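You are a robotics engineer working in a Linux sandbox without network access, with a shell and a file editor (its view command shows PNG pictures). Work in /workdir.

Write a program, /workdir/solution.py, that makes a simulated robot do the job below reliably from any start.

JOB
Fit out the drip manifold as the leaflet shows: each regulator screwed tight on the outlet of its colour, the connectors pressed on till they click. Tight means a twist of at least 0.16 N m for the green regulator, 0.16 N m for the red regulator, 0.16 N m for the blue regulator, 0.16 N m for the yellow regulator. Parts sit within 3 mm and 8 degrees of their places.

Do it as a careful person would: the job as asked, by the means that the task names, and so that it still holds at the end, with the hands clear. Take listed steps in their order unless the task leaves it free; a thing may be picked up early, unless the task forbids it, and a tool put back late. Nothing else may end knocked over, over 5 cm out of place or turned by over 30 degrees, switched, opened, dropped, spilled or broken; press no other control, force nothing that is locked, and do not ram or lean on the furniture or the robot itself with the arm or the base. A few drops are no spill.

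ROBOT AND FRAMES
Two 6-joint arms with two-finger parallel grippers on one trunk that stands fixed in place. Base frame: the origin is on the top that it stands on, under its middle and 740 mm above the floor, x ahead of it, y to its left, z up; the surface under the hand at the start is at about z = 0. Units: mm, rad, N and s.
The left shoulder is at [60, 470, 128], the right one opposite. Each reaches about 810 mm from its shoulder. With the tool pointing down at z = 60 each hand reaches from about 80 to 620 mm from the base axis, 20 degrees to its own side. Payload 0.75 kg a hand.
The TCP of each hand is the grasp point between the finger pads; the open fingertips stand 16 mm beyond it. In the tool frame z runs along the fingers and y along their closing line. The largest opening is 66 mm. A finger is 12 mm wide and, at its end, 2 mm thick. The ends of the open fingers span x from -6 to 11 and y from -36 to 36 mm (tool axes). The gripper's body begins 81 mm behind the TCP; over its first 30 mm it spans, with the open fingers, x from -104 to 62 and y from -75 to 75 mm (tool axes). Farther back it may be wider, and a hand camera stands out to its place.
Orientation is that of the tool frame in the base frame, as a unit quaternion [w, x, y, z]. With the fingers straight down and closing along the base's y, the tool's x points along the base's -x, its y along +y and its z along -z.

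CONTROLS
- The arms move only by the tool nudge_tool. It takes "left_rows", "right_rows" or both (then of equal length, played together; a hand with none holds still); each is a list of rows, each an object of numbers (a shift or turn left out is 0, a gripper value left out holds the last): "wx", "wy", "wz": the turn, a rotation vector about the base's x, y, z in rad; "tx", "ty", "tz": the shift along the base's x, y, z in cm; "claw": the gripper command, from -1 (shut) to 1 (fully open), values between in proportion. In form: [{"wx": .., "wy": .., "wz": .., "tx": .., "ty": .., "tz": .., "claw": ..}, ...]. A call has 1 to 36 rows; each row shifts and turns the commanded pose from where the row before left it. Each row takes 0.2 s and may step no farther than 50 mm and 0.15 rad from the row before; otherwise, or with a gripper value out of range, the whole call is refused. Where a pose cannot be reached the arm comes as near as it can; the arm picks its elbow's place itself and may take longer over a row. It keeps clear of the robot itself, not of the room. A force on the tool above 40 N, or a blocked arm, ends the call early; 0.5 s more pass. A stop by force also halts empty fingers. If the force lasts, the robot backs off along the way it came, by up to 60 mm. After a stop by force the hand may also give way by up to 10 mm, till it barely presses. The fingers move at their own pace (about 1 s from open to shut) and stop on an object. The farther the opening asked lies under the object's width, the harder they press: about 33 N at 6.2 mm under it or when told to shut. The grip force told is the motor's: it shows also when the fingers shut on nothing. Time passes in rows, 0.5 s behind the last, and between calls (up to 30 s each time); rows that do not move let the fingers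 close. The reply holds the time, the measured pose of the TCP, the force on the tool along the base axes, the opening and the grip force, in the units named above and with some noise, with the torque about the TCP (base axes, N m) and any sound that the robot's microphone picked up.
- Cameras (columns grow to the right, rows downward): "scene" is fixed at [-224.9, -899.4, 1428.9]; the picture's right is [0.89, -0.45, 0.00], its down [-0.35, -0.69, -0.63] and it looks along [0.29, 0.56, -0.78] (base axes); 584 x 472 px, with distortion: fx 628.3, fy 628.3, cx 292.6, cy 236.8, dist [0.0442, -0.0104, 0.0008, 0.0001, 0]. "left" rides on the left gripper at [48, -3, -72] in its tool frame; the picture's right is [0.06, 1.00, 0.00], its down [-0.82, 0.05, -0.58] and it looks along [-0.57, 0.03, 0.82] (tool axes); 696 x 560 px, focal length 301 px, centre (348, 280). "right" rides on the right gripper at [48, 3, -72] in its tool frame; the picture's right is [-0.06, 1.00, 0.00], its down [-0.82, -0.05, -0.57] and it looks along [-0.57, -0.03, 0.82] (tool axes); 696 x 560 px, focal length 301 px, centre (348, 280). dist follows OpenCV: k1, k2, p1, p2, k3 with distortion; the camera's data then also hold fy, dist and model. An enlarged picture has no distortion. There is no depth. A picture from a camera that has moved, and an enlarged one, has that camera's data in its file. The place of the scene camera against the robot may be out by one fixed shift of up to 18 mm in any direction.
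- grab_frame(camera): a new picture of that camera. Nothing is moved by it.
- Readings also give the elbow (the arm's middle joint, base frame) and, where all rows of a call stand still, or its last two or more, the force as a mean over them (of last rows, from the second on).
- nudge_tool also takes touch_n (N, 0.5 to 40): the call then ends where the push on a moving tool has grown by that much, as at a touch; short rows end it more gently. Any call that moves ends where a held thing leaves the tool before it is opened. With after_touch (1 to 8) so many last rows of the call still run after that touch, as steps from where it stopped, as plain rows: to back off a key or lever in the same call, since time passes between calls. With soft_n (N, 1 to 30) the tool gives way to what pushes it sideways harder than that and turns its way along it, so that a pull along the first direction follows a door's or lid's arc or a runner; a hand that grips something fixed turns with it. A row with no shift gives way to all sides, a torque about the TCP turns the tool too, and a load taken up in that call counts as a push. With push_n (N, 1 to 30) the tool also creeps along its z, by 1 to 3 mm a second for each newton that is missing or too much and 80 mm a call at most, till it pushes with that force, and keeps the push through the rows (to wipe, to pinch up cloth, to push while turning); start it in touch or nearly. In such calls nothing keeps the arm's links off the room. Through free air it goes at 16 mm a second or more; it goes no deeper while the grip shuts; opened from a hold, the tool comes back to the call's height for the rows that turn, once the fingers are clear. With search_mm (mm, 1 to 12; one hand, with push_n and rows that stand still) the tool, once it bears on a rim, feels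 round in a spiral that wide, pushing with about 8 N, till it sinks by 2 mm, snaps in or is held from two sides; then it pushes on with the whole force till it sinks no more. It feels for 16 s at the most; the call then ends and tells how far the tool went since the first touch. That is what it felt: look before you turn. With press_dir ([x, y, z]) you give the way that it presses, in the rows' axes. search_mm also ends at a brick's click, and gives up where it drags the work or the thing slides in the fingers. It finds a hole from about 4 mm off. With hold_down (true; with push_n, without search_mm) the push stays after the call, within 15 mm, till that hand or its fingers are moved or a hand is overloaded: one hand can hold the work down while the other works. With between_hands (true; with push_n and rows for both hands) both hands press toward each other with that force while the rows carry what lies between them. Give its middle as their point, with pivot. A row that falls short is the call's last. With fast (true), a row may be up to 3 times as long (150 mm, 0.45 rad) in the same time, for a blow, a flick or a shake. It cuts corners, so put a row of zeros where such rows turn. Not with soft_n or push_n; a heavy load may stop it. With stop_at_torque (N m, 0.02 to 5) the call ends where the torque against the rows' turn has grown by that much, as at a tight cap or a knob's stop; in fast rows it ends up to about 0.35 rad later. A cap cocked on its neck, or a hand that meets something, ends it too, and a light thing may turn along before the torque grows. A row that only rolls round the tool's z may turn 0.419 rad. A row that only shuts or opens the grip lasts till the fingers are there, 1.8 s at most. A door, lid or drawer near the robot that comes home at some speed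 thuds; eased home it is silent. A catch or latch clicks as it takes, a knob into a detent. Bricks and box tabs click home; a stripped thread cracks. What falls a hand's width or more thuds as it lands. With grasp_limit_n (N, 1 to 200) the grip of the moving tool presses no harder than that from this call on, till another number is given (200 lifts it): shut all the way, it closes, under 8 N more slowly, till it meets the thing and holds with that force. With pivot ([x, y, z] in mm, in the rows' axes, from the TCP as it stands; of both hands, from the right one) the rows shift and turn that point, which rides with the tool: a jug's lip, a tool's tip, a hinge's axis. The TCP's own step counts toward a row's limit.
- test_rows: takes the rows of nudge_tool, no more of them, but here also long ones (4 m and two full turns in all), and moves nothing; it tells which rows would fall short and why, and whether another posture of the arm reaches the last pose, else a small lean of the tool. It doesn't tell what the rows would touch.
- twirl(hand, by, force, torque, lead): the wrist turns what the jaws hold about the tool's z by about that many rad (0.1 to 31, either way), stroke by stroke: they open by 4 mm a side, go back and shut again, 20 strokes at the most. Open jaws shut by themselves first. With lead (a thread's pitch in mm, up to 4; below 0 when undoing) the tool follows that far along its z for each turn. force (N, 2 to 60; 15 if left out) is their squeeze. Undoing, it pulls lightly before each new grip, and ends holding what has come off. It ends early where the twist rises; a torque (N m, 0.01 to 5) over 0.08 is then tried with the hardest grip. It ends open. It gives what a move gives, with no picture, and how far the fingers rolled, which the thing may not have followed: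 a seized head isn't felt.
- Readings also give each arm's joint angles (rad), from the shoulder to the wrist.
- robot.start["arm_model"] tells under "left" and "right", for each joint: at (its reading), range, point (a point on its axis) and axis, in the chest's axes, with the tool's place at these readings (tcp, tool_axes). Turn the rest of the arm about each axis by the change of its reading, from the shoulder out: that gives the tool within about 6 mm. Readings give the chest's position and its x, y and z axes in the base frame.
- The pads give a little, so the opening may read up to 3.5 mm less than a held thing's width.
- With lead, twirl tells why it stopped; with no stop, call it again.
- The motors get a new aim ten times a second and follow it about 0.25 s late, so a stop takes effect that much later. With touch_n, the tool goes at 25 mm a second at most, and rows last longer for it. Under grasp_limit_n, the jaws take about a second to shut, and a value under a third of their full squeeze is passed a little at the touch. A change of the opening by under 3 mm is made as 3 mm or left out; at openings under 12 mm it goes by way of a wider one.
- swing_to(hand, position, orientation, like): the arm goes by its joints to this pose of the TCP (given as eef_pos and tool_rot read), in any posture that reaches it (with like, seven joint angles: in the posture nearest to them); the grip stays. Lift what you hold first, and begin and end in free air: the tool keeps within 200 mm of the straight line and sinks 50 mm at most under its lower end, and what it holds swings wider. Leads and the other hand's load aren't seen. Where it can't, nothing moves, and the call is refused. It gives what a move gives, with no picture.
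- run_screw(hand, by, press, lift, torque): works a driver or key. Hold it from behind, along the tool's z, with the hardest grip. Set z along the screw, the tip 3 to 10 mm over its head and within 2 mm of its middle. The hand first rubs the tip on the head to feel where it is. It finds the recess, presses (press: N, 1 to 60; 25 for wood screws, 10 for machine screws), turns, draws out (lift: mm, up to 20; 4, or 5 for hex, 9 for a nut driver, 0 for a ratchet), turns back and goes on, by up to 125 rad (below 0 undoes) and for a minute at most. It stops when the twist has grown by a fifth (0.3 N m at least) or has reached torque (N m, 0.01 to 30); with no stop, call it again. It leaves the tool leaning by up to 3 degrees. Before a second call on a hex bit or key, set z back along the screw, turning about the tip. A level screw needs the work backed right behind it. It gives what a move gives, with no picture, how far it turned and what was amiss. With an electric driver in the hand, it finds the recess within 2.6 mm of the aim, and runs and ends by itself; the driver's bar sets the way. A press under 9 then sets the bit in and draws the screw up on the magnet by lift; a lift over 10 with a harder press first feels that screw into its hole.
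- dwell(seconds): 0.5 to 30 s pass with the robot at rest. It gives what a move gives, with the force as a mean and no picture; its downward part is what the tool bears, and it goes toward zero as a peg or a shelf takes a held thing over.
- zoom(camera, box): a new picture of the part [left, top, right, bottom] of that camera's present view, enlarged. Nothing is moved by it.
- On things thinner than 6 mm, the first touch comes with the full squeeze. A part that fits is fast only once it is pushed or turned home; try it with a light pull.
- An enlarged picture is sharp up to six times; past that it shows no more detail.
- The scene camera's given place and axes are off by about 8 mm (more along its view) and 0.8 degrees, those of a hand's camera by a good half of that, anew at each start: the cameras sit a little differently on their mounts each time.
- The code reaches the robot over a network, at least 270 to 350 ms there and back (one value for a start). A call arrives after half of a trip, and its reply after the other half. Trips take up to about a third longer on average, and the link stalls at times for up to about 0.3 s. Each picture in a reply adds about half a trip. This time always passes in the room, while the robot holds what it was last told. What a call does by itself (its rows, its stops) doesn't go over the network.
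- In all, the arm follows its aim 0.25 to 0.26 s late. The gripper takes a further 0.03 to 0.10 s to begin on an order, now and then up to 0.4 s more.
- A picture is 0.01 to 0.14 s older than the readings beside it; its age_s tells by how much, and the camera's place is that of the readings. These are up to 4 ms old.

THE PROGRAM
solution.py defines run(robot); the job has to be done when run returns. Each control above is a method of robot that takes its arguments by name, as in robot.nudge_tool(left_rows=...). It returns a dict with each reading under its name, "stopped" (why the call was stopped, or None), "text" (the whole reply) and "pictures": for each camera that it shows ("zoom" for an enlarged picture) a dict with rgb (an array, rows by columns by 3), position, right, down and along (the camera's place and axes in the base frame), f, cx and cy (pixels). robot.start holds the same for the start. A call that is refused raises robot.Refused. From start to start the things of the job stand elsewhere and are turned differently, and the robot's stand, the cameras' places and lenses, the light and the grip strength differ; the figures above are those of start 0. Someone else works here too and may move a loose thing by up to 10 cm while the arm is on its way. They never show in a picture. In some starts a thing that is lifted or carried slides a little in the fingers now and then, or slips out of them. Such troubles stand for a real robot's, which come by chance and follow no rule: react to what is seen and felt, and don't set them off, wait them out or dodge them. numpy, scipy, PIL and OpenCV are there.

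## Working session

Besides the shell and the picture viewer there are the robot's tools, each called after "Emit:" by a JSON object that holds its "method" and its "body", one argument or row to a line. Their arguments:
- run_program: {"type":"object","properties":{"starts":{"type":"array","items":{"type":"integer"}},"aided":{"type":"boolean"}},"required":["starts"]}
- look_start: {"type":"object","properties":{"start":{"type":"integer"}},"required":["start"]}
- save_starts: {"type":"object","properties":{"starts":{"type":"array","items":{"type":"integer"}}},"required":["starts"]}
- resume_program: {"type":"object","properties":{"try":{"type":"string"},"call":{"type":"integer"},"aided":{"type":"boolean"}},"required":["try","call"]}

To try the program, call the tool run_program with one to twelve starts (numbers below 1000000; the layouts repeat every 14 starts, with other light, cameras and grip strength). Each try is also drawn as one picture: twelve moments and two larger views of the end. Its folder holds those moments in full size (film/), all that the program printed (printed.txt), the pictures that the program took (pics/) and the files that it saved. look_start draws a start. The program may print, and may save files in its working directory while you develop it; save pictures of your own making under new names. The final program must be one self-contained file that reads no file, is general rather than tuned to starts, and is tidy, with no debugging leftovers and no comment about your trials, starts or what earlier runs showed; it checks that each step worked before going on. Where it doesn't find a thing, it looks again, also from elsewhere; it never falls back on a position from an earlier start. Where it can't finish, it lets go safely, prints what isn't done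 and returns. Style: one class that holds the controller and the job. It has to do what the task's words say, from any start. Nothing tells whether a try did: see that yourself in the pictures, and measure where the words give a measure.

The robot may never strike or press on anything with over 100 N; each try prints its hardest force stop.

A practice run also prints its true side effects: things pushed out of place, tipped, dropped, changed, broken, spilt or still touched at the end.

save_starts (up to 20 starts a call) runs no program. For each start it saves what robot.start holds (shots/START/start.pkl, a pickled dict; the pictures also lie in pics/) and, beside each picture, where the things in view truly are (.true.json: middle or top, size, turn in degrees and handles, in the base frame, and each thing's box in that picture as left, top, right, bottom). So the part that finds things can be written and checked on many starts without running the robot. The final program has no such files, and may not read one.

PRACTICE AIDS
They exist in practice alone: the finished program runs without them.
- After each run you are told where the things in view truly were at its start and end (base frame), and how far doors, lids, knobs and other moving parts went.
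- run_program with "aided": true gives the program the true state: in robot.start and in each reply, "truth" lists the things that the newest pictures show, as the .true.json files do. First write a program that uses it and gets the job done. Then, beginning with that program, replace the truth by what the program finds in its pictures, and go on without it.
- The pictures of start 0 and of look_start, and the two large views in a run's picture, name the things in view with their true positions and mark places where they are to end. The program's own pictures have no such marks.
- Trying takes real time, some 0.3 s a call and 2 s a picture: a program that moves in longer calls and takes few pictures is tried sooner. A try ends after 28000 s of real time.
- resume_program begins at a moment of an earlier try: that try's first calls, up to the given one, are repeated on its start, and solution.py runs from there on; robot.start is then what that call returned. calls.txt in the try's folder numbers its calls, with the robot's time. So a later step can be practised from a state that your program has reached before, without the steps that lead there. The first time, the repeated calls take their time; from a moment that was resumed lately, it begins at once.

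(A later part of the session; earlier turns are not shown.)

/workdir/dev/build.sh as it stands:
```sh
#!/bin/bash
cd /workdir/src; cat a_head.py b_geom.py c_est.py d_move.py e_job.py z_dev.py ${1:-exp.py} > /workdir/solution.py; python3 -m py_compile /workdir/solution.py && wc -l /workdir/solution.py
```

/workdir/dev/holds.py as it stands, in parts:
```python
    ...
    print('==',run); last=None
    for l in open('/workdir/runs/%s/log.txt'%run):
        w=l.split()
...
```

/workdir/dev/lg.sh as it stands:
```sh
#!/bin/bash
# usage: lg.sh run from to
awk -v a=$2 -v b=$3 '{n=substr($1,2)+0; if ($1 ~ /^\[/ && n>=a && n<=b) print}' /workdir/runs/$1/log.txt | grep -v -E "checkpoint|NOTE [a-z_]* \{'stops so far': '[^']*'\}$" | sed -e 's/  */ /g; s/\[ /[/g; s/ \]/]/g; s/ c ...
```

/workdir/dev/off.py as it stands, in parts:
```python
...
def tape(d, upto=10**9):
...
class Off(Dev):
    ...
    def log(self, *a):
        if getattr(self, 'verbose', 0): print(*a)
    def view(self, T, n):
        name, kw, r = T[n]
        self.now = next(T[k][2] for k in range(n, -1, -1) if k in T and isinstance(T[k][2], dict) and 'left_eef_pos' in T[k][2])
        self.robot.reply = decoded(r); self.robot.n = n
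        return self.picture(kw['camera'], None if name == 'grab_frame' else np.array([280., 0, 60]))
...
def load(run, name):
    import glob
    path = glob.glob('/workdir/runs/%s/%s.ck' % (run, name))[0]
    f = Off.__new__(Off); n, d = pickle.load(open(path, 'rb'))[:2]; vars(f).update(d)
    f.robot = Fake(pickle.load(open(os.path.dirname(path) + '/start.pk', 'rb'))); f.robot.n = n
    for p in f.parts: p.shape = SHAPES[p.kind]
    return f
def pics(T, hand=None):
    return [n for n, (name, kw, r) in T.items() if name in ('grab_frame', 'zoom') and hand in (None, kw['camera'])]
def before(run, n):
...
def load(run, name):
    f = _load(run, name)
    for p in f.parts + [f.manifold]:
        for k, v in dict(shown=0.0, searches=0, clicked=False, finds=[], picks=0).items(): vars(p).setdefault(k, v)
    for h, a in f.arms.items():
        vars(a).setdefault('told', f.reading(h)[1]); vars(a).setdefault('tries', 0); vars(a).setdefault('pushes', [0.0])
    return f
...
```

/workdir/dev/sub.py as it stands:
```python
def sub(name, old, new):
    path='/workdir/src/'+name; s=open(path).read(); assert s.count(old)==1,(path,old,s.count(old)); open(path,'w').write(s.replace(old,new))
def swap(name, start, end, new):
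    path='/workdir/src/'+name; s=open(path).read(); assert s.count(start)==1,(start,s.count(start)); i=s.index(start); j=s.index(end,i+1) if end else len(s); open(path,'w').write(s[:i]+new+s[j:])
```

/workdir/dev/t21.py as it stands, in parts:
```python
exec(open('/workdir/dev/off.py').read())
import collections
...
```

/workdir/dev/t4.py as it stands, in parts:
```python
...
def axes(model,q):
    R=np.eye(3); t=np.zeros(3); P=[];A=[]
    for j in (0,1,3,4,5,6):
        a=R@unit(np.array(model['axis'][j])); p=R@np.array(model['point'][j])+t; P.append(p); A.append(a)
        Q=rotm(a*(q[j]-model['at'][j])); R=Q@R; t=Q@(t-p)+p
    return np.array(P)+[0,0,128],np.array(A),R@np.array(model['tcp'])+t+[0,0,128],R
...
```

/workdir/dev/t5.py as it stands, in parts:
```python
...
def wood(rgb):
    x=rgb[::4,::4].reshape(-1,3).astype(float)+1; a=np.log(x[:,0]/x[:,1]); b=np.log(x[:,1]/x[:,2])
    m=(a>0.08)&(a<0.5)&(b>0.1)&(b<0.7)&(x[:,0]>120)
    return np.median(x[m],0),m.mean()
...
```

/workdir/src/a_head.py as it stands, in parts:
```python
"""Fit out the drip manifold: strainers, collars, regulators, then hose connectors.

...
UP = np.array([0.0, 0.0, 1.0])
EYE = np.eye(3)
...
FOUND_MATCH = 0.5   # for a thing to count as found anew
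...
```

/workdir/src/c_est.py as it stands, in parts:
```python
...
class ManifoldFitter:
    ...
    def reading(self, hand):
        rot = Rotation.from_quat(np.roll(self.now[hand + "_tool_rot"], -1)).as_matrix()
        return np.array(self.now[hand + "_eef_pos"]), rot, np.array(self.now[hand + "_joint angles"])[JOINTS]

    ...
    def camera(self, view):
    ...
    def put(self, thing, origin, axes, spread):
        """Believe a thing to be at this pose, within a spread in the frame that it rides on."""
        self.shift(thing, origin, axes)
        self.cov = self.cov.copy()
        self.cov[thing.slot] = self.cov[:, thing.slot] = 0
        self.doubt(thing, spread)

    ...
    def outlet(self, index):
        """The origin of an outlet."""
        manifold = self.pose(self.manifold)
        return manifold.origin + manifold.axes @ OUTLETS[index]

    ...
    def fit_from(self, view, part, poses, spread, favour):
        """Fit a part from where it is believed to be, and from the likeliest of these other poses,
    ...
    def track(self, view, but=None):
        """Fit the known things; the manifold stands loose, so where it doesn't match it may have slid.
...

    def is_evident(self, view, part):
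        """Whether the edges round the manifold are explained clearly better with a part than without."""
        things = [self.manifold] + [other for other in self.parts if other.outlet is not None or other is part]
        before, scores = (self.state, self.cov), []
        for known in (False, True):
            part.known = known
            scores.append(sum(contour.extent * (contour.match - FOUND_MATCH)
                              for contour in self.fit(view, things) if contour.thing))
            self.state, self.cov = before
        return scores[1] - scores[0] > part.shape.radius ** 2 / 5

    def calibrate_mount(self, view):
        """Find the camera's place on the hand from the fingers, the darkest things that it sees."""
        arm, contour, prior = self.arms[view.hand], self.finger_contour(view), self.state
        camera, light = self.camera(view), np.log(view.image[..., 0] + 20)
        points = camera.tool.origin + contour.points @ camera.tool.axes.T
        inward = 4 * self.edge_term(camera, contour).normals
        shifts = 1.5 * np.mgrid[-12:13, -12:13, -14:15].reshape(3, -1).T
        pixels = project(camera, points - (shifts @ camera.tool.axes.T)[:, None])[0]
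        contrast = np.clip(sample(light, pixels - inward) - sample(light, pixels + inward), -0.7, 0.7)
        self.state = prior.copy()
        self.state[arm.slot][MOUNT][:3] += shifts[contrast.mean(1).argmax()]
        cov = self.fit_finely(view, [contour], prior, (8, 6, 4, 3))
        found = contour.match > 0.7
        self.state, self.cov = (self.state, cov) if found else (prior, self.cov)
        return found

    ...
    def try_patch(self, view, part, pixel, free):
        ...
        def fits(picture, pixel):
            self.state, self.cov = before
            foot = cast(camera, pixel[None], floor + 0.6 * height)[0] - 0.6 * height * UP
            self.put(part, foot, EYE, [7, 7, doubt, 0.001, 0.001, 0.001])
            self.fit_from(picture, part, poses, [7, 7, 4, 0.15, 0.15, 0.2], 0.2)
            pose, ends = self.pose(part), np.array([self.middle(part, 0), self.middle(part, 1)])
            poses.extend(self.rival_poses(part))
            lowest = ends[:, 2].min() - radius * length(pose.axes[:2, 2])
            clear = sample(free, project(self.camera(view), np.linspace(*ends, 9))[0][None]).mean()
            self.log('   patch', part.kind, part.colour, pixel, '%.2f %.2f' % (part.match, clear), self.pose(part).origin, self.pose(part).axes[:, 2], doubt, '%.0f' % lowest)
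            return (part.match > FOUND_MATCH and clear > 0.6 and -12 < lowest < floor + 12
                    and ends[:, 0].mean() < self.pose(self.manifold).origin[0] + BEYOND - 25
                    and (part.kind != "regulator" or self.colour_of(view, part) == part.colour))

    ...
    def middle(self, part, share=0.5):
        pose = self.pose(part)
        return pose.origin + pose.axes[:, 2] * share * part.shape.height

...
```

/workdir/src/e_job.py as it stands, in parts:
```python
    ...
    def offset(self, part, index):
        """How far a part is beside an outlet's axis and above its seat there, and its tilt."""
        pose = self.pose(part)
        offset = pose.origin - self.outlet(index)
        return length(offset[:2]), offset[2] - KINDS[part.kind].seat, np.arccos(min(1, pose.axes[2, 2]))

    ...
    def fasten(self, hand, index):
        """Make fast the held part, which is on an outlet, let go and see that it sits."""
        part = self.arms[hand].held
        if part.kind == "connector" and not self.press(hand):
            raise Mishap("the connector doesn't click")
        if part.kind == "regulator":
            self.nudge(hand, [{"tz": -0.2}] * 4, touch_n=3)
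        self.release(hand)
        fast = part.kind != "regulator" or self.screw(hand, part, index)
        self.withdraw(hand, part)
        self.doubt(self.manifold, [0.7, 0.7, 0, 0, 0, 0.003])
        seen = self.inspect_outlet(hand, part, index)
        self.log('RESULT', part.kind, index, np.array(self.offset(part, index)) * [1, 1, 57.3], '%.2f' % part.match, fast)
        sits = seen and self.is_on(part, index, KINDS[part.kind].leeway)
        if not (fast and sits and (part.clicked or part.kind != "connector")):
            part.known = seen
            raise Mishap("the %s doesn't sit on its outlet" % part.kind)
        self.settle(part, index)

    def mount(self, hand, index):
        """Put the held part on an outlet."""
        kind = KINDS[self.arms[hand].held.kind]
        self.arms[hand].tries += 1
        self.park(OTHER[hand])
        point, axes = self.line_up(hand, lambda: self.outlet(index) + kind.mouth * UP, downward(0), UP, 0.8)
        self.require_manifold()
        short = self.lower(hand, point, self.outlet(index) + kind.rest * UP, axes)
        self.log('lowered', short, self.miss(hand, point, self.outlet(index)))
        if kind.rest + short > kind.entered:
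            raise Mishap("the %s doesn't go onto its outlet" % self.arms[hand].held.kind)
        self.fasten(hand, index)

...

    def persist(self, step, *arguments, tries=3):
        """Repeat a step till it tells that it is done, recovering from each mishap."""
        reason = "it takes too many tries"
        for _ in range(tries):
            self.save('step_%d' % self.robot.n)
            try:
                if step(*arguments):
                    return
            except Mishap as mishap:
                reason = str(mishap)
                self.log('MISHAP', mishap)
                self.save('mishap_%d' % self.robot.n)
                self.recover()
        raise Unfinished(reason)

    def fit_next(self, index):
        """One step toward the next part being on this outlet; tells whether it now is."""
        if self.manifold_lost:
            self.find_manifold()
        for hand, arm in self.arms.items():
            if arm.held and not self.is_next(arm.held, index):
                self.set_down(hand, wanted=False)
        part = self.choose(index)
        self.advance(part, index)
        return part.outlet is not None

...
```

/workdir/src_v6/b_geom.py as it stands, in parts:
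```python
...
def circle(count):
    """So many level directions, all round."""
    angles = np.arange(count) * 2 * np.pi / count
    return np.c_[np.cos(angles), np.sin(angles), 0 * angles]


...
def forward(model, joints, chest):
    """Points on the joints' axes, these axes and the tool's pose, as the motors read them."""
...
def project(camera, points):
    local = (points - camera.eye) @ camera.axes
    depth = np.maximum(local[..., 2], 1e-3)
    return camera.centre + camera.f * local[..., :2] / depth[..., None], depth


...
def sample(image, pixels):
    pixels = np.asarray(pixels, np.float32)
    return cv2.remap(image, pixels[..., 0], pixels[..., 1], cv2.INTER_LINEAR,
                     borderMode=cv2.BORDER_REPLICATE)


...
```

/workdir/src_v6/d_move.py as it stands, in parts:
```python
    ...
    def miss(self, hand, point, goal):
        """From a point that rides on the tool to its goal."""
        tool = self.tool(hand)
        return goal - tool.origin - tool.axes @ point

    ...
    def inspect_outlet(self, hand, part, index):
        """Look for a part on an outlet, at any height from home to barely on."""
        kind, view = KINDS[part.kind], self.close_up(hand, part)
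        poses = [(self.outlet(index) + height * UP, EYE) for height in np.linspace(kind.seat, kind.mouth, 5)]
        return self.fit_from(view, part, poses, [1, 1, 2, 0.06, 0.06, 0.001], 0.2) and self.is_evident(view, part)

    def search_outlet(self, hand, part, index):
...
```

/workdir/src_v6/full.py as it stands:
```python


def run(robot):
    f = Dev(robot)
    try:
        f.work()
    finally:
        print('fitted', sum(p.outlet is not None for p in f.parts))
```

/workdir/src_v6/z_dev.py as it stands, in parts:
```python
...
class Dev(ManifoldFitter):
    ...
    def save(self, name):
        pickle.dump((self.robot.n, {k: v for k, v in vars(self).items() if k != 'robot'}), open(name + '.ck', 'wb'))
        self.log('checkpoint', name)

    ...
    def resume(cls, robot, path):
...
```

```bash
cd /workdir; cat > dev/t22.py <<'E'
"""Colours at the predicted cap of strainers on outlets, real and phantom."""
exec(open('/workdir/dev/off.py').read())
import re
def cap(f, view, part):
    pose = f.pose(part); pts = np.concatenate([circle(12) * r for r in (2.5, 4, 5.5)]) + UP * part.shape.height
    px = project(f.camera(view), (pose.origin + pts @ pose.axes.T)[None])[0]
    logs = np.log((sample(view.rgb.astype(np.float32), px)[0] + 8) / (f.arms[view.hand].wood + 8))
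    return np.percentile(logs[:, 2], [25, 50]), np.percentile(logs[:, 1] - logs[:, 2], [50, 75])
for run in sys.argv[1:]:
    cases = []
    for l in open('/workdir/runs/%s/log.txt' % run):
        m = re.match(r'\[(\d+) \d+\] RESULT strainer (\d)', l)
        if m: cases.append((int(m[1]), int(m[2])))
    if not cases: continue
    T = tape(run, cases[-1][0])
    for n, index in cases:
        f = before(run, n - 1); view = f.view(T, n)
        for a in f.arms.values(): a.held = None
        loose = [p for p in f.parts if p.kind == 'strainer' and p.outlet is None]
        part = loose[0]
        for p in loose: p.hand = None; p.known = False
        f.close_up = lambda hand, part: view
        f.track(view); b = f.state, f.cov
        for i in range(4):
            if any(p.outlet == i for p in f.parts): continue
            px = project(f.camera(view), f.outlet(i) + 30 * UP)[0]
            if (abs(px - view.size / 2) > view.size / 2 - 30).any(): continue
            f.state, f.cov = b; f.put(part, f.outlet(i) + 2 * UP, EYE, [1, 1, 2, .06, .06, .001])
            ok = f.inspect_outlet(view.hand, part, i)
            print(run, n, 'REAL ' if i == index else 'empty', ok, '%.2f' % part.match, np.array(f.offset(part, i)), *cap(f, view, part))
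E
timeout 550 python3 dev/t22.py 013_start{14,15,16,17,18,19,20,21,22,23} 016_start{31,35,36}
```

```text
013_start14 92 REAL  True 0.92 [0.74 0.2  0.03] [0.39 0.41] [-0.33 -0.32]
013_start14 121 REAL  True 0.84 [1.72 0.15 0.04] [0.35 0.37] [-0.32 -0.32]
013_start14 295 REAL  True 0.88 [0.66 0.34 0.01] [0.35 0.36] [-0.35 -0.35]
013_start14 329 REAL  True 0.85 [0.16 0.19 0.01] [0.28 0.31] [-0.29 -0.28]
013_start15 89 REAL  True 0.87 [ 1.06 -0.02  0.03] [0.59 0.6 ] [-0.33 -0.33]
013_start15 117 REAL  True 0.89 [ 0.84 -0.08  0.02] [0.44 0.45] [-0.33 -0.33]
013_start15 178 REAL  True 0.85 [ 0.97 -0.29  0.01] [0.38 0.39] [-0.32 -0.31]
013_start15 209 REAL  True 0.85 [ 0.58 -0.07  0.02] [0.46 0.5 ] [-0.29 -0.28]
013_start16 90 REAL  True 0.89 [ 0.7  -0.27  0.01] [0.5 0.5] [-0.32 -0.31]
013_start16 121 REAL  True 0.89 [ 1.08 -0.28  0.02] [0.28 0.29] [-0.33 -0.32]
013_start16 184 REAL  True 0.88 [0.8  0.09 0.02] [0.38 0.38] [-0.32 -0.32]
013_start16 215 REAL  True 0.84 [ 1.33 -0.29  0.03] [0.5  0.54] [-0.27 -0.26]
013_start17 78 REAL  True 0.85 [ 0.69 -0.01  0.03] [0.31 0.32] [-0.31 -0.31]
013_start17 108 REAL  True 0.80 [0.16 0.06 0.02] [0.32 0.36] [-0.33 -0.31]
013_start17 171 REAL  True 0.91 [ 0.96 -0.42  0.01] [0.33 0.35] [-0.34 -0.33]
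013_start17 202 REAL  True 0.84 [ 0.85 -0.09  0.02] [0.36 0.41] [-0.29 -0.28]
013_start18 123 REAL  True 0.89 [0.71 0.09 0.02] [0.36 0.38] [-0.31 -0.3 ]
013_start18 184 REAL  True 0.89 [ 0.81 -0.07  0.02] [0.44 0.45] [-0.3 -0.3]
013_start18 213 REAL  True 0.90 [ 0.65 -0.09  0.  ] [0.26 0.28] [-0.29 -0.27]
013_start18 270 REAL  True 0.84 [ 1.07 -0.02  0.02] [0.5  0.52] [-0.3  -0.29]
013_start19 114 REAL  True 0.82 [ 0.36 -0.09  0.01] [0.24 0.27] [-0.28 -0.28]
013_start19 143 REAL  True 0.89 [ 1.06 -0.08  0.04] [0.39 0.4 ] [-0.3  -0.29]
013_start19 203 REAL  True 0.86 [ 0.8 -0.2  0. ] [0.23 0.24] [-0.28 -0.27]
013_start19 238 REAL  True 0.79 [ 0.7  -0.35  0.02] [0.45 0.5 ] [-0.27 -0.26]
013_start20 90 REAL  True 0.95 [ 0.22 -0.19  0.01] [0.33 0.33] [-0.27 -0.27]
013_start20 118 REAL  True 0.94 [ 0.62 -0.26  0.01] [0.22 0.23] [-0.29 -0.28]
013_start20 185 REAL  True 0.89 [ 0.24 -0.38  0.02] [0.23 0.25] [-0.29 -0.28]
013_start20 217 REAL  True 0.85 [ 0.87 -0.48  0.01] [0.52 0.54] [-0.25 -0.25]
013_start21 95 REAL  True 0.89 [ 0.3  -0.37  0.03] [0.38 0.4 ] [-0.32 -0.31]
013_start21 155 REAL  True 0.90 [ 1.14 -0.04  0.02] [0.36 0.37] [-0.32 -0.32]
013_start21 190 REAL  True 0.87 [ 0.3  -0.28  0.02] [0.3  0.35] [-0.27 -0.26]
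013_start21 251 REAL  True 0.90 [1.97 0.11 0.05] [0.38 0.4 ] [-0.29 -0.28]
013_start22 136 REAL  True 0.91 [0.8  0.16 0.02] [0.33 0.33] [-0.3 -0.3]
013_start22 196 REAL  True 0.87 [0.48 0.3  0.03] [0.24 0.25] [-0.28 -0.28]
013_start22 226 REAL  True 0.84 [ 0.36 -0.15  0.  ] [0.31 0.37] [-0.27 -0.26]
013_start22 284 REAL  True 0.87 [1.04 0.33 0.02] [0.19 0.21] [-0.25 -0.25]
013_start23 94 REAL  True 0.89 [ 0.74 -0.24  0.03] [0.3  0.32] [-0.32 -0.32]
013_start23 156 REAL  True 0.83 [ 1.06 -0.01  0.02] [0.35 0.37] [-0.32 -0.32]
013_start23 187 REAL  True 0.87 [ 0.7  -0.23  0.03] [0.39 0.45] [-0.28 -0.26]
013_start23 247 REAL  True 0.87 [0.75 0.09 0.02] [0.28 0.3 ] [-0.29 -0.29]
016_start31 80 REAL  True 0.91 [0.35 0.1  0.03] [0.43 0.43] [-0.33 -0.33]
016_start31 404 REAL  True 0.90 [ 0.71 -0.13  0.03] [0.12 0.14] [-0.34 -0.33]
016_start31 496 REAL  True 0.83 [ 0.45 -0.32  0.02] [0.2  0.21] [-0.31 -0.3 ]
016_start31 532 REAL  True 0.83 [0.87 0.35 0.05] [0.4  0.49] [-0.27 -0.27]
016_start35 170 REAL  True 0.96 [ 0.78 -0.28  0.01] [0.27 0.29] [-0.31 -0.29]
016_start35 271 REAL  True 0.93 [ 1.42 -0.08  0.05] [0.29 0.3 ] [-0.28 -0.28]
016_start35 303 REAL  True 0.85 [ 0.65 -0.48  0.01] [0.4  0.44] [-0.27 -0.26]
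016_start35 388 REAL  True 0.92 [ 0.88 -0.2   0.01] [0.32 0.33] [-0.26 -0.25]
016_start36 132 REAL  True 0.89 [ 0.78 -0.29  0.01] [0.37 0.38] [-0.29 -0.29]
016_start36 265 REAL  True 0.86 [ 0.89 -0.34  0.02] [0.07 0.1 ] [-0.25 -0.24]
016_start36 296 REAL  True 0.83 [ 2.32 -0.02  0.08] [0.45 0.47] [-0.25 -0.25]
016_start36 429 REAL  True 0.88 [ 0.51 -0.44  0.01] [0.27 0.29] [-0.27 -0.26]
```

```bash
cd /workdir; cat > dev/t23.py <<'E'
exec(open('/workdir/dev/t22.py').read().split('for run in sys.argv')[0])
for run, ns, index in (('016_start32', (261, 287, 314), 0), ('016_start33', (72, 99, 127, 155), 0), ('016_start33', (334,), 3), ('016_start34', (97, 103), 2)):
    T = tape(run, ns[-1])
    for n0 in ns:
      for n in [k for k in pics(T) if n0 - 8 <= k <= n0 and T[k][0] == 'zoom']:
        f = before(run, n - 1); view = f.view(T, n)
        part = [p for p in f.parts if p.kind == 'strainer' and p.outlet is None and (not p.known or p.hand)][0]
        for a in f.arms.values(): a.held = None
        part.hand = None; part.known = False
        f.close_up = lambda hand, part: view
        f.track(view); i = index
        f.put(part, f.outlet(i) + 2 * UP, EYE, [1, 1, 2, .06, .06, .001])
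        ok = f.inspect_outlet(view.hand, part, i)
        print(run, n, ok, '%.2f' % part.match, np.array(f.offset(part, i)), *cap(f, view, part))
E
python3 dev/t23.py
```

```text
016_start32 261 False 0.75 [2.6  7.34 0.12] [-2.4  -2.09] [0.28 0.49]
016_start32 281 False 0.64 [2.33 4.79 0.11] [-2.4  -2.11] [0.33 0.55]
016_start32 284 False 0.60 [2.36 6.93 0.13] [-2.5  -2.19] [0.16 0.44]
016_start32 287 False 0.59 [ 2.45 10.29  0.02] [-1.47 -1.  ] [-0.19 -0.05]
016_start32 308 False 0.67 [2.19 4.79 0.12] [-2.51 -2.21] [0.37 0.54]
016_start32 311 False 0.72 [2.07 6.35 0.13] [-2.42 -2.23] [0.25 0.45]
016_start32 314 True 0.90 [ 2.51 18.55  0.04] [-1.53 -1.15] [-0.19 -0.04]
016_start33 72 False 0.63 [4.41 9.75 0.03] [-2.3  -1.98] [-0.08 -0.03]
016_start33 93 False 0.60 [2.67 6.79 0.11] [-2.34 -2.16] [-0.02  0.18]
016_start33 96 False 0.61 [2.64 7.41 0.1 ] [-2.38 -2.15] [-0.12 -0.05]
016_start33 99 False 0.64 [ 1.47 11.59  0.05] [-1.54 -1.32] [-0.13 -0.08]
016_start33 121 False 0.58 [2.33 6.09 0.12] [-2.33 -2.12] [0.01 0.24]
016_start33 124 False 0.62 [1.77 7.06 0.12] [-2.36 -2.07] [-0.11  0.1 ]
016_start33 127 True 0.71 [ 1.74 11.29  0.03] [-1.46 -1.25] [-0.13 -0.09]
016_start33 149 False 0.52 [2.12 6.18 0.13] [-2.55 -2.27] [-0.04  0.2 ]
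016_start33 152 False 0.56 [1.92 5.91 0.11] [-2.45 -2.2 ] [-0.13  0.15]
016_start33 155 True 0.81 [ 1.89 11.71  0.04] [-1.59 -1.4 ] [-0.14 -0.07]
016_start33 328 False 0.59 [0.68 3.76 0.03] [0.66 0.66] [-0.25 -0.25]
016_start33 331 True 0.72 [1.2  3.26 0.02] [0.59 0.6 ] [-0.25 -0.25]
016_start33 334 True 1.00 [0.08 2.03 0.  ] [0.45 0.45] [-0.27 -0.27]
016_start34 97 False 0.40 [1.68 3.24 0.04] [0.2  0.32] [-0.33 -0.3 ]
016_start34 97 False 0.40 [1.68 3.24 0.04] [0.2  0.32] [-0.33 -0.3 ]
016_start34 100 False 0.35 [0.  1.4 0. ] [0.26 0.33] [-0.34 -0.31]
016_start34 103 False 0.00 [0.  1.4 0. ] [0.28 0.39] [-0.34 -0.31]
```

```bash
cd /workdir; cat > /tmp/e.py <<'E'
from sub import sub, swap
sub('c_est.py', '''    def calibrate_mount(self''', '''    def shows_cap(self, view, strainer):
        """Whether a strainer's cap is light in the picture; an empty outlet's bore is dark."""
        ring = self.middle(strainer, 1) + 4 * circle(24) @ self.pose(strainer).axes.T
        blue = sample(view.rgb, project(self.camera(view), ring[None])[0])[..., 2]
        return np.median(blue) > 0.6 * self.arms[view.hand].wood[2]

    def calibrate_mount(self''')
sub('d_move.py', '''        return self.fit_from(view, part, poses, [1, 1, 2, 0.06, 0.06, 0.001], 0.2) and self.is_evident(view, part)
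''', '''        if not self.fit_from(view, part, poses, [1, 1, 2, 0.06, 0.06, 0.001], 0.2):
            return False
        return self.shows_cap(view, part) if part.kind == "strainer" else self.is_evident(view, part)
''')
swap('c_est.py', "            self.log('   patch'", "            return (part.match > FOUND_MATCH", "")
swap('e_job.py', "        self.log('RESULT'", "        sits = seen", "")
swap('e_job.py', "        self.log('lowered'", "        if kind.rest + short", "")
sub('e_job.py', "            self.save('step_%d' % self.robot.n)\n", "")
sub('e_job.py', "                self.log('MISHAP', mishap)\n                self.save('mishap_%d' % self.robot.n)\n", "")
sub('z_dev.py', '''    def is_evident(self''', '''    def persist(self, step, *arguments, tries=3):
        def logged(*a):
            self.save('step_%d' % self.robot.n)
            try:
                return step(*a)
            except Mishap as mishap:
                self.log('MISHAP', mishap); self.save('mishap_%d' % self.robot.n); raise
        super().persist(logged, *arguments, tries=tries)

    def inspect_outlet(self, hand, part, index):
        seen = super().inspect_outlet(hand, part, index)
        self.log('RESULT', part.kind, index, np.array(self.offset(part, index)) * [1, 1, 57.3], '%.2f' % part.match, seen)
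        return seen

    def lower(self, hand, point, goal, axes, step=5.0):
        short = super().lower(hand, point, goal, axes, step); self.log('  lowered %.1f' % short, self.miss(hand, point, goal)); return short

    def try_patch(self, view, part, pixel, free):
        super().try_patch(view, part, pixel, free)
        self.log('   patch', part.kind, part.colour, pixel, part.known, *([self.pose(part).origin, self.pose(part).axes[:, 2]] if part.known else []))

    def free_spot(self, hand, wanted):
        s = super().free_spot(hand, wanted); self.log('  spot', s.goal, s.way, 'tool z', s.axes[:, 2], 'room %.1f' % s.room); return s

    def is_evident(self''')
E
PYTHONPATH=dev python3 /tmp/e.py && dev/build.sh full.py; grep -n "self.log\|self.save" src/[a-e]_*.py; python3 dev/t23.py | cut -c1-60
```

```text
1931 /workdir/solution.py
016_start32 261 False 0.72 [2.6  7.34 0.12] [-2.4  -2.09] [0
016_start32 281 False 0.64 [2.33 4.79 0.11] [-2.4  -2.11] [0
016_start32 284 False 0.57 [2.36 6.93 0.13] [-2.5  -2.19] [0
016_start32 287 False 0.47 [ 2.45 10.29  0.02] [-1.47 -1.  ]
016_start32 308 False 0.60 [2.19 4.79 0.12] [-2.51 -2.21] [0
016_start32 311 False 0.62 [2.07 6.35 0.13] [-2.42 -2.23] [0
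016_start32 314 False 0.74 [ 2.51 18.55  0.04] [-1.53 -1.15]
016_start33 72 False 0.68 [4.41 9.75 0.03] [-2.3  -1.98] [-0
016_start33 93 False 0.56 [2.67 6.79 0.11] [-2.34 -2.16] [-0
016_start33 96 False 0.56 [2.64 7.41 0.1 ] [-2.38 -2.15] [-0
016_start33 99 False 0.64 [ 1.47 11.59  0.05] [-1.54 -1.32] 
016_start33 121 False 0.52 [2.33 6.09 0.12] [-2.33 -2.12] [0
016_start33 124 False 0.55 [1.77 7.06 0.12] [-2.36 -2.07] [-
016_start33 127 False 0.64 [ 1.74 11.29  0.03] [-1.46 -1.25]
016_start33 149 False 0.48 [2.12 6.18 0.13] [-2.55 -2.27] [-
016_start33 152 False 0.52 [1.92 5.91 0.11] [-2.45 -2.2 ] [-
016_start33 155 False 0.69 [ 1.89 11.71  0.04] [-1.59 -1.4 ]
016_start33 328 True 0.58 [0.68 3.76 0.03] [0.66 0.66] [-0.2
016_start33 331 True 0.68 [1.2  3.26 0.02] [0.59 0.6 ] [-0.2
016_start33 334 True 1.00 [0.08 2.03 0.  ] [0.45 0.45] [-0.2
016_start34 97 False 0.40 [1.68 3.24 0.04] [0.2  0.32] [-0.3
016_start34 97 False 0.40 [1.68 3.24 0.04] [0.2  0.32] [-0.3
016_start34 100 False 0.35 [0.  1.4 0. ] [0.26 0.33] [-0.34 
016_start34 103 False 0.00 [0.  1.4 0. ] [0.28 0.39] [-0.34 
```

```bash
cd /workdir; cat > /tmp/e.py <<'E'
from sub import sub, swap
sub('d_move.py', '''        if not self.fit_from(view, part, poses, [1, 1, 2, 0.06, 0.06, 0.001], 0.2):
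            return False
        return self.shows_cap(view, part) if part.kind == "strainer" else self.is_evident(view, part)
''', '''        return (self.fit_from(view, part, poses, [1, 1, 2, 0.06, 0.06, 0.001], 0.2)
                and (part.kind != "strainer" or self.shows_cap(view, part)) and self.is_evident(view, part))
''')
E
PYTHONPATH=dev python3 /tmp/e.py
ls runs/016_start3{2,3,4}/step_3[0-9][0-9].ck
cat > src/res.py <<'E'


def run(robot):
    start = int(os.getcwd().split('start')[-1])
    ck, index = {33: ('016_start33/step_362', 0), 32: ('016_start32/step_367', 0), 34: ('016_start34/step_309', 2)}[start]
    f = Dev.resume(robot, '/workdir/runs/%s.ck' % ck)
    try:
        f.persist(f.fit_next, index, tries=8)
    finally:
        print('fitted', sum(p.outlet is not None for p in f.parts))
E
dev/build.sh res.py
```

```text
runs/016_start32/step_305.ck
runs/016_start32/step_332.ck
runs/016_start32/step_367.ck
runs/016_start33/step_312.ck
runs/016_start33/step_325.ck
runs/016_start33/step_334.ck
runs/016_start33/step_348.ck
runs/016_start33/step_385.ck
runs/016_start33/step_399.ck
runs/016_start34/step_331.ck
runs/016_start34/step_340.ck
runs/016_start34/step_347.ck
runs/016_start34/step_380.ck
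1932 /workdir/solution.py
```

Emit:
{"method": "resume_program", "body": {
  "try": "016_start33",
  "call": 362
}}

```text
start 33: the program crashed; ended at 490 s after 0 calls; force stops 0; side effects: none; picture: runs/017_start33/film.png
truly, at the start (base frame, mm): gauze strainer middle [230.0, 265.0, 25.0], turned -90.0 degrees; sealing collar middle [230.0, -220.0, 15.0], turned -90.0 degrees; gauze strainer middle [300.0, 265.0, 25.0], turned -90.0 degrees; sealing collar middle [300.0, -220.0, 15.0], turned -90.0 degrees; gauze strainer middle [370.0, 265.0, 25.0], turned -90.0 degrees; sealing collar middle [370.0, -220.0, 15.0], turned -90.0 degrees; gauze strainer middle [440.0, 265.0, 25.0], turned -90.0 degrees; sealing collar middle [440.0, -220.0, 15.0], turned -90.0 degrees; green regulator middle [370.0, 340.0, 44.0], turned -90.0 degrees; red regulator middle [230.0, 340.0, 44.0], turned -90.0 degrees; blue regulator middle [440.0, 340.0, 44.0], turned -90.0 degrees; yellow regulator middle [300.0, 340.0, 44.0], turned -90.0 degrees; hose connector middle [230.0, -285.0, 38.0], turned -90.0 degrees; hose connector middle [300.0, -285.0, 38.0], turned -90.0 degrees; hose connector middle [370.0, -285.0, 38.0], turned -90.0 degrees; hose connector middle [440.0, -285.0, 38.0], turned -90.0 degrees
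truly, at the end (base frame, mm): gauze strainer middle [280.0, -19.0, 85.0], turned -45.0 degrees; sealing collar middle [230.0, -220.0, 15.0], turned -90.0 degrees; gauze strainer middle [280.0, 60.0, 85.0], turned -147.0 degrees; sealing collar middle [300.0, -220.0, 15.0], turned -90.0 degrees; gauze strainer middle [211.0, 317.0, 17.0], turned -130.0 degrees; sealing collar middle [370.0, -220.0, 15.0], turned -90.0 degrees; gauze strainer middle [280.0, -100.0, 85.0], turned -50.0 degrees; sealing collar middle [440.0, -220.0, 15.0], turned -90.0 degrees; green regulator middle [370.0, 340.0, 44.0], turned -90.0 degrees; red regulator middle [140.0, 230.0, 35.0], turned -90.0 degrees; blue regulator middle [440.0, 340.0, 44.0], turned -90.0 degrees; yellow regulator middle [300.0, 340.0, 44.0], turned -90.0 degrees; hose connector middle [230.0, -285.0, 38.0], turned -90.0 degrees; hose connector middle [300.0, -285.0, 38.0], turned -90.0 degrees; hose connector middle [370.0, -285.0, 38.0], turned -90.0 degrees; hose connector middle [440.0, -285.0, 38.0], turned -90.0 degrees
Traceback (most recent call last):
  File "solution.py", line 1928, in run
    f = Dev.resume(robot, '/workdir/runs/%s.ck' % ck)
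  File "solution.py", line 1820, in resume
    self = cls.__new__(cls); n, d, start = (*pickle.load(open(path, 'rb')), None)[:3]; vars(self).update(d)
                                                         ~~~~^^^^^^^^^^^^
FileNotFoundError: [Errno 2] No such file or directory: '/workdir/runs/016_start33/step_362.ck'
```

```bash
cd /workdir; sed -i 's/step_362/step_348/; s/step_309/step_331/' src/res.py; dev/build.sh res.py
```

```text
1932 /workdir/solution.py
```

Emit:
{"method": "resume_program", "body": {
  "try": "016_start33",
  "call": 348
}}

```text
start 33: the program crashed; ended at 635 s after 124 calls; force stops 0; side effects: none; picture: runs/018_start33/film.png
truly, at the start (base frame, mm): gauze strainer middle [230.0, 265.0, 25.0], turned -90.0 degrees; sealing collar middle [230.0, -220.0, 15.0], turned -90.0 degrees; gauze strainer middle [300.0, 265.0, 25.0], turned -90.0 degrees; sealing collar middle [300.0, -220.0, 15.0], turned -90.0 degrees; gauze strainer middle [370.0, 265.0, 25.0], turned -90.0 degrees; sealing collar middle [370.0, -220.0, 15.0], turned -90.0 degrees; gauze strainer middle [440.0, 265.0, 25.0], turned -90.0 degrees; sealing collar middle [440.0, -220.0, 15.0], turned -90.0 degrees; green regulator middle [370.0, 340.0, 44.0], turned -90.0 degrees; red regulator middle [230.0, 340.0, 44.0], turned -90.0 degrees; blue regulator middle [440.0, 340.0, 44.0], turned -90.0 degrees; yellow regulator middle [300.0, 340.0, 44.0], turned -90.0 degrees; hose connector middle [230.0, -285.0, 38.0], turned -90.0 degrees; hose connector middle [300.0, -285.0, 38.0], turned -90.0 degrees; hose connector middle [370.0, -285.0, 38.0], turned -90.0 degrees; hose connector middle [440.0, -285.0, 38.0], turned -90.0 degrees
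truly, at the end (base frame, mm): gauze strainer middle [280.0, -19.0, 85.0], turned -45.0 degrees; sealing collar middle [230.0, -220.0, 15.0], turned -90.0 degrees; gauze strainer middle [280.0, 60.0, 85.0], turned -147.0 degrees; sealing collar middle [300.0, -220.0, 15.0], turned -90.0 degrees; gauze strainer middle [143.0, 276.0, 8.0], turned -164.0 degrees; sealing collar middle [370.0, -220.0, 15.0], turned -90.0 degrees; gauze strainer middle [280.0, -100.0, 85.0], turned -50.0 degrees; sealing collar middle [440.0, -220.0, 15.0], turned -90.0 degrees; green regulator middle [370.0, 340.0, 44.0], turned -90.0 degrees; red regulator middle [141.0, 230.0, 35.0], turned -90.0 degrees; blue regulator middle [440.0, 340.0, 44.0], turned -90.0 degrees; yellow regulator middle [300.0, 340.0, 44.0], turned -90.0 degrees; hose connector middle [230.0, -285.0, 38.0], turned -90.0 degrees; hose connector middle [300.0, -285.0, 38.0], turned -90.0 degrees; hose connector middle [370.0, -285.0, 38.0], turned -90.0 degrees; hose connector middle [440.0, -285.0, 38.0], turned -90.0 degrees
fitted 3
Traceback (most recent call last):
  File "solution.py", line 1930, in run
    f.persist(f.fit_next, index, tries=8)
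    ~~~~~~~~~^^^^^^^^^^^^^^^^^^^^^^^^^^^^
  File "solution.py", line 1868, in persist
    super().persist(logged, *arguments, tries=tries)
    ~~~~~~~~~~~~~~~^^^^^^^^^^^^^^^^^^^^^^^^^^^^^^^^^
  File "solution.py", line 1704, in persist
    raise Unfinished(reason)
<run_path>.Unfinished: it takes too many tries
```

Emit:
{"method": "resume_program", "body": {
  "try": "016_start34",
  "call": 331
}}

```text
start 34: the program crashed; ended at 767 s after 239 calls; force stops 0; side effects: dm screen1 is still touched; picture: runs/019_start34/film.png
truly, at the start (base frame, mm): gauze strainer middle [230.0, 265.0, 25.0], turned -90.0 degrees; sealing collar middle [230.0, -220.0, 15.0], turned -90.0 degrees; gauze strainer middle [300.0, 265.0, 25.0], turned -90.0 degrees; sealing collar middle [300.0, -220.0, 15.0], turned -90.0 degrees; gauze strainer middle [370.0, 265.0, 25.0], turned -90.0 degrees; sealing collar middle [370.0, -220.0, 15.0], turned -90.0 degrees; gauze strainer middle [440.0, 265.0, 25.0], turned -90.0 degrees; sealing collar middle [440.0, -220.0, 15.0], turned -90.0 degrees; green regulator middle [370.0, 340.0, 44.0], turned -90.0 degrees; red regulator middle [230.0, 340.0, 44.0], turned -90.0 degrees; blue regulator middle [440.0, 340.0, 44.0], turned -90.0 degrees; yellow regulator middle [300.0, 340.0, 44.0], turned -90.0 degrees; hose connector middle [230.0, -285.0, 38.0], turned -90.0 degrees; hose connector middle [300.0, -285.0, 38.0], turned -90.0 degrees; hose connector middle [370.0, -285.0, 38.0], turned -90.0 degrees; drip manifold middle [273.0, 20.0, 50.0], turned -90.0 degrees
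truly, at the end (base frame, mm): gauze strainer middle [276.0, -15.0, 99.0], turned -137.0 degrees; sealing collar middle [230.0, -220.0, 15.0], turned -90.0 degrees; gauze strainer middle [142.0, 268.0, 201.0], turned -43.0 degrees; sealing collar middle [300.0, -220.0, 15.0], turned -90.0 degrees; gauze strainer middle [370.0, 265.0, 25.0], turned -90.0 degrees; sealing collar middle [370.0, -220.0, 15.0], turned -90.0 degrees; gauze strainer middle [440.0, 265.0, 25.0], turned -90.0 degrees; sealing collar middle [440.0, -220.0, 15.0], turned -90.0 degrees; green regulator middle [370.0, 340.0, 44.0], turned -90.0 degrees; red regulator middle [147.0, 230.0, 35.0], turned -91.0 degrees; blue regulator middle [440.0, 340.0, 44.0], turned -90.0 degrees; yellow regulator middle [144.0, 102.0, 35.0], turned -89.0 degrees; hose connector middle [230.0, -285.0, 38.0], turned -90.0 degrees; hose connector middle [300.0, -285.0, 38.0], turned -90.0 degrees; hose connector middle [370.0, -285.0, 38.0], turned -90.0 degrees; hose connector middle [440.0, -285.0, 38.0], turned -90.0 degrees
fitted 0
Traceback (most recent call last):
  File "solution.py", line 1930, in run
    f.persist(f.fit_next, index, tries=8)
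    ~~~~~~~~~^^^^^^^^^^^^^^^^^^^^^^^^^^^^
  File "solution.py", line 1868, in persist
    super().persist(logged, *arguments, tries=tries)
    ~~~~~~~~~~~~~~~^^^^^^^^^^^^^^^^^^^^^^^^^^^^^^^^^
  File "solution.py", line 1704, in persist
    raise Unfinished(reason)
<run_path>.Unfinished: the strainer doesn't get down to the table
```

```bash
cd /workdir; for r in runs/018_* runs/019_*; do echo == $r; grep -E "DROPPED|MISHAP|RESULT|PICK|MOUNT|SET DOWN|searched|spot|best grip|lowered" $r/log.txt | head -60 | cut -c1-170; done
```

```text
== runs/018_start33
[348 471] SET DOWN left slant 0.00 False
[348 471]   spot [143.52 230.     0.  ] [0. 0. 1.] tool z [ 0.  0. -1.] room 19.9
[359 486]   lowered 1.7 [-1.18  0.21 -1.69]
[362 489]   best grip left x [-0.76  0.65  0.  ] y [0.65 0.76 0.  ] 16 room 19.6 cost 14.7 cpu 0.07
[362 489] PICK strainer white [204.07 326.43  17.81] [ 0.76 -0.64 -0.03] for 0
[362 489]   best grip left x [-0.76  0.65  0.  ] y [0.65 0.76 0.  ] 16 room 19.6 cost 14.7 cpu 0.05
[375 506]   lowered 0.3 [-0.21  0.41 -0.29]
[376 508] SET DOWN left slant 1.56 True
[376 508]   spot [143.53 290.     8.  ] [ 0.25 -0.97  0.  ] tool z [-0.    0.01 -1.  ] room 19.8
[386 523]   lowered 0.7 [-0.34 -0.02 -0.75]
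[389 526]   best grip left x [-0.25  0.97  0.  ] y [0.97 0.25 0.  ] 16 room 19.8 cost 14.7 cpu 0.04
[389 526] PICK strainer white [144.13 290.18   8.02] [ 0.25 -0.97  0.01] for 0
[389 526]   best grip left x [-0.25  0.97  0.  ] y [0.97 0.25 0.  ] 16 room 19.8 cost 14.7 cpu 0.04
[402 542]   lowered -0.1 [-0.43  0.41  0.09]
[403 545] SET DOWN left slant 1.56 True
[403 545]   spot [143.55 290.     8.  ] [ 0.26 -0.97  0.  ] tool z [-0.    0.01 -1.  ] room 19.9
[414 559]   lowered 0.0 [-0.54  0.8  -0.05]
[417 562]   best grip left x [-0.25  0.97  0.  ] y [0.97 0.25 0.  ] 16 room 19.8 cost 14.7 cpu 0.04
[417 562] PICK strainer white [144.56 289.68   8.13] [ 0.25 -0.97  0.01] for 0
[417 562]   best grip left x [-0.25  0.97  0.  ] y [0.97 0.25 0.  ] 16 room 19.8 cost 14.7 cpu 0.04
[430 579]   lowered -0.3 [-0.17  0.35  0.27]
[431 581] SET DOWN left slant 1.56 True
[431 581]   spot [143.55 290.     8.  ] [ 0.26 -0.97  0.  ] tool z [-0.    0.01 -1.  ] room 20.0
[442 596]   lowered 0.5 [-0.71  0.53 -0.5 ]
[445 599]   best grip left x [-0.26  0.97  0.  ] y [0.97 0.26 0.  ] 16 room 19.8 cost 14.7 cpu 0.05
[445 599] PICK strainer white [144.28 290.21   8.16] [ 0.26 -0.97  0.01] for 0
[445 599]   best grip left x [-0.26  0.97  0.  ] y [0.97 0.26 0.  ] 16 room 19.8 cost 14.7 cpu 0.05
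[458 616]   lowered -0.3 [ 0.46 -0.95  0.33]
[459 618] SET DOWN left slant 1.56 True
[459 618]   spot [143.55 290.     8.  ] [ 0.26 -0.97  0.  ] tool z [-0.    0.01 -1.  ] room 19.9
[469 632]   lowered 0.9 [ 0.2  -0.75 -0.87]
== runs/019_start34
[331 466] SET DOWN left slant 2.26 True
[331 466]   spot [146.8  230.     9.73] [-0.5  -0.86 -0.05] tool z [-0.3  -0.51 -0.81] room 10.6
[335 474] MISHAP the strainer has slid in the fingers
[339 482] SET DOWN left slant 2.78 True
[339 482]   spot [146.8  290.    24.12] [-0.18 -0.82 -0.54] tool z [-0.13 -0.58 -0.81] room 16.0
[368 516]   lowered 38.2 [  2.71  -1.6  -38.18]
[368 516] MISHAP the strainer doesn't get down to the table
[372 523] SET DOWN left slant 2.80 True
[372 523]   spot [146.8  290.    24.74] [-0.17 -0.81 -0.57] tool z [-0.12 -0.58 -0.81] room 15.7
[401 557]   lowered 35.5 [  1.33   2.58 -35.49]
[401 557] MISHAP the strainer doesn't get down to the table
[405 564] SET DOWN left slant 2.81 True
[405 564]   spot [146.8 290.   24.9] [-0.17 -0.8  -0.57] tool z [-0.12 -0.58 -0.81] room 15.8
[434 597]   lowered 36.2 [  0.93  -0.91 -36.24]
[434 597] MISHAP the strainer doesn't get down to the table
[438 604] SET DOWN left slant 2.81 True
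[438 604]   spot [146.8  290.    24.96] [-0.17 -0.8  -0.58] tool z [-0.12 -0.58 -0.81] room 15.9
[467 638]   lowered 35.5 [  1.46   1.6  -35.51]
[467 638] MISHAP the strainer doesn't get down to the table
[471 645] SET DOWN left slant 2.81 True
[471 645]   spot [146.8  290.    24.96] [-0.17 -0.8  -0.58] tool z [-0.12 -0.58 -0.81] room 15.9
[500 678]   lowered 36.6 [  0.9   -1.01 -36.61]
[500 678] MISHAP the strainer doesn't get down to the table
[504 685] SET DOWN left slant 2.81 True
[504 685]   spot [146.8  290.    24.98] [-0.17 -0.8  -0.58] tool z [-0.12 -0.58 -0.81] room 16.0
[533 719]   lowered 35.8 [  0.6   -0.51 -35.8 ]
[533 719] MISHAP the strainer doesn't get down to the table
[537 726] SET DOWN left slant 2.81 True
[537 726]   spot [146.8  290.    24.97] [-0.17 -0.8  -0.58] tool z [-0.12 -0.58 -0.81] room 16.0
[566 760]   lowered 33.6 [ -0.1    0.58 -33.61]
[566 760] MISHAP the strainer doesn't get down to the table
```

```bash
cd /workdir; dev/lg.sh 019_start34 339 368 | grep -v "try\|fit" | head -40; cat > /tmp/a.py <<'E'
exec(open('/workdir/dev/off.py').read())
T = tape('019_start34', 368)
print(T[367][2]['text'][:1500]); print(T[367][1])
f = load('019_start34', 'mishap_368')
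m = f.arms['left'].model; print(np.array(m['range'])); print(np.array(m['point']) + f.chest)
p, r, j = f.reading('left'); c = forward(m, j, f.chest); print(j, c.points, p)
E
python3 /tmp/a.py
```

```text
[339 482] grip r 65.9 -> 65.9 0.0 [0. 0. 0.]
[339 482] SET DOWN left slant 2.78 True
[339 482] spot [146.8 290. 24.12] [-0.18 -0.82 -0.54] tool z [-0.13 -0.58 -0.81] room 16.0
[340 484] glide l [6.52 63.52 -76.84] -> [-1.04 1.32 -7.76] [0.22 0.44 0.49] F [2.6, -1.1, 1.9] 
[341 486] glide l [-1.04 1.32 -68.26] -> [1.7 0.62 -4.35] [0.59 0.56 0.24] F [0.0, -0.1, 2.2] 
[342 486] hold [-9.2 0.53 -0.68] [19.24 -0.97] gap 15.1 0.61
[343 487] glide l [1.64 0.38 -18.91] -> [1.32 -0.44 -18.2] [-0.62 0.75 -0.03] F [1.2, -0.4, 1.1] 
[344 487] hold [-8.99 0.54 -0.95] [18.96 -0.98] gap 15.1 0.66
[345 489] glide l [1.35 -0.42 -14.93] -> [1.57 -0.6 -14.62] [-0.99 0.75 -0.02] F [-0.1, 0.2, 1.1] 
[346 490] glide l [1.57 -0.6 -14.8] -> [1.65 -0.72 -14.7] [-1.02 0.73 -0.11] F [-0.6, -0.5, 0.6] 
[347 491] glide l [1.65 -0.72 -14.76] -> [1.76 -0.82 -14.65] [-1.02 0.73 -0.11] F [-0.3, -0.6, 1.1] 
[348 492] glide l [1.76 -0.82 -14.72] -> [2.04 -0.79 -14.83] [-1.02 0.73 -0.11] F [-0.4, -0.6, 0.4] 
[349 493] glide l [2.04 -0.79 -14.76] -> [2.14 -0.79 -14.66] [-1.1 0.66 -0.08] F [0.9, 0.6, 0.7] 
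[350 494] glide l [2.14 -0.79 -14.71] -> [2.13 -0.91 -14.61] [-1.11 0.66 -0.08] F [-0.1, -0.7, 1.3] 
[351 495] glide l [2.13 -0.91 -14.67] -> [2.23 -1.01 -14.67] [-1.11 0.66 -0.08] F [0.1, 0.2, 1.3] 
[352 496] glide l [2.23 -1.01 -14.67] -> [2.23 -1. -14.57] [-1.11 0.66 -0.08] F [0.3, 0.6, 1.2] 
[353 498] glide l [2.23 -1. -3.84] -> [2.34 -1.1 -3.73] [-1.11 0.66 -0.08] F [0.1, 0.3, 0.5] 
[354 499] glide l [2.34 -1.1 -3.84] -> [2.44 -1.09 -3.74] [-1.11 0.66 -0.08] F [-0.4, -0.3, 1.2] 
[355 500] glide l [2.44 -1.09 -3.84] -> [2.54 -1.18 -3.73] [-1.11 0.61 -0.24] F [0.0, -0.5, 0.9] 
[356 501] glide l [2.54 -1.18 -3.84] -> [2.51 -1.22 -3.83] [-1.12 0.61 -0.24] F [0.6, 0.3, 0.2] 
[357 502] glide l [2.51 -1.22 -3.84] -> [2.62 -1.31 -3.73] [-1.12 0.61 -0.24] F [0.4, -0.1, 1.5] 
[358 504] glide l [2.62 -1.31 -3.84] -> [2.62 -1.31 -3.84] [-1.12 0.61 -0.24] F [0.8, 0.4, 0.6] 
[359 505] glide l [2.62 -1.31 -3.84] -> [2.62 -1.31 -3.74] [-1.12 0.61 -0.24] F [-0.1, -0.8, 0.7] 
[360 506] glide l [2.62 -1.31 -3.84] -> [2.72 -1.4 -3.83] [-1.12 0.61 -0.24] F [0.0, 0.2, 0.7] 
[361 507] glide l [2.72 -1.4 -3.84] -> [2.72 -1.4 -3.74] [-1.12 0.61 -0.24] F [-0.3, -0.5, 0.5] 
[362 508] glide l [2.72 -1.4 -3.84] -> [2.72 -1.4 -3.84] [-1.2 0.55 -0.21] F [-0.2, -0.3, 1.3] 
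[363 510] glide l [2.72 -1.4 -3.83] -> [2.72 -1.4 -3.83] [-1.2 0.55 -0.21] F [0.6, -0.2, 0.7] 
[364 511] glide l [2.72 -1.4 -3.83] -> [2.73 -1.5 -3.72] [-1.2 0.55 -0.21] F [0.0, 0.8, 1.0] 
[365 512] glide l [2.73 -1.5 -3.83] -> [2.73 -1.5 -3.83] [-1.2 0.55 -0.21] F [0.0, -0.3, -0.5] 
[366 513] glide l [2.73 -1.5 -3.83] -> [2.73 -1.5 -3.83] [-1.2 0.55 -0.21] F [0.1, 0.4, 0.7] 
[367 515] glide l [2.73 -1.5 -3.83] -> [2.73 -1.5 -3.82] [-1.2 0.55 -0.21] F [-0.4, 0.1, 0.3] 
[368 516] glide l [2.73 -1.5 -3.83] -> [2.73 -1.5 -3.73] [-1.2 0.55 -0.21] F [0.9, -0.5, 0.2] 
[368 516] lowered 38.2 [2.71 -1.6 -38.18]
[368 516] MISHAP the strainer doesn't get down to the table
t: 514.6
left_eef_pos: [137.4, 277.2, 63.9]
left_tool_rot: [-0.233, -0.561, 0.771, -0.19]
left_contact_force: [-0.4, 0.1, 0.3]
left_ft_torque: [-0.03, 0.05, -0.02]
left_finger_gap: 15.1
left_finger_force: 8.5
left_joint angles: [0.654, -0.518, 0.0, 2.779, 0.826, 0.806, 1.346]
left_elbow: [-17.1, 529.0, 418.0]
right_eef_pos: [225.2, -398.6, 219.1]
right_tool_rot: [0.0, -0.029, 0.999, -0.044]
right_contact_force: [-0.5, 0.3, -0.9]
right_ft_torque: [-0.01, 0.0, -0.02]
right_finger_gap: 65.9
right_finger_force: 0.0
right_joint angles: [0.494, -0.572, 0.0, 2.124, -0.079, 1.63, 0.431]
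right_elbow: [-39.1, -523.0, 412.1]
left joints allow a turn about the tool's z of: [4.363, 0.0]
chest position: [-0.0, 0.0, 128.2]
chest axes: [[1.0, 0.0, 0.0], [0.0, 1.0, 0.0], [0.0, 0.0, 1.0]]
{'left_rows': [{'tx': 0.11060266991244419, 'ty': -0.0858881743156644, 'tz': -0.1882010743055517, 'wx': -0.010922559043490536, 'wy': 0.006051976282915259, 'wz': -0.0025101301628656374}, {'tx': 0.11060266991244419, 'ty': -0.0858881743156644, 'tz': -0.1882010743055517, 'wx': -0.010922559043490536, 'wy': 0.006051976282915259, 'wz': -0.0025101301628656374}]}
[[-3.05  3.05]
 [-1.82  1.22]
 [ 0.    0.  ]
 [ 0.03  3.11]
 [-3.05  3.05]
 [-1.83  2.2 ]
 [-3.05  3.05]]
[[ 60.  470.   80.2]
 [ 60.  470.  128.2]
 [ 60.  470.  128.2]
 [143.  365.2 403.3]
 [266.3 209.6 427.1]
 [328.  131.8 439. ]
 [326.8 133.1 334.3]]
[ 0.65 -0.52  2.78  0.83  0.81  1.35] [[ 60.   470.    80.2 ]
 [ 60.   470.   128.2 ]
 [-16.8  528.84 418.36]
 [105.57 435.06 291.04]
 [166.77 388.18 227.33]
 [151.44 329.88 141.71]] [137.4 277.2  63.8]
```

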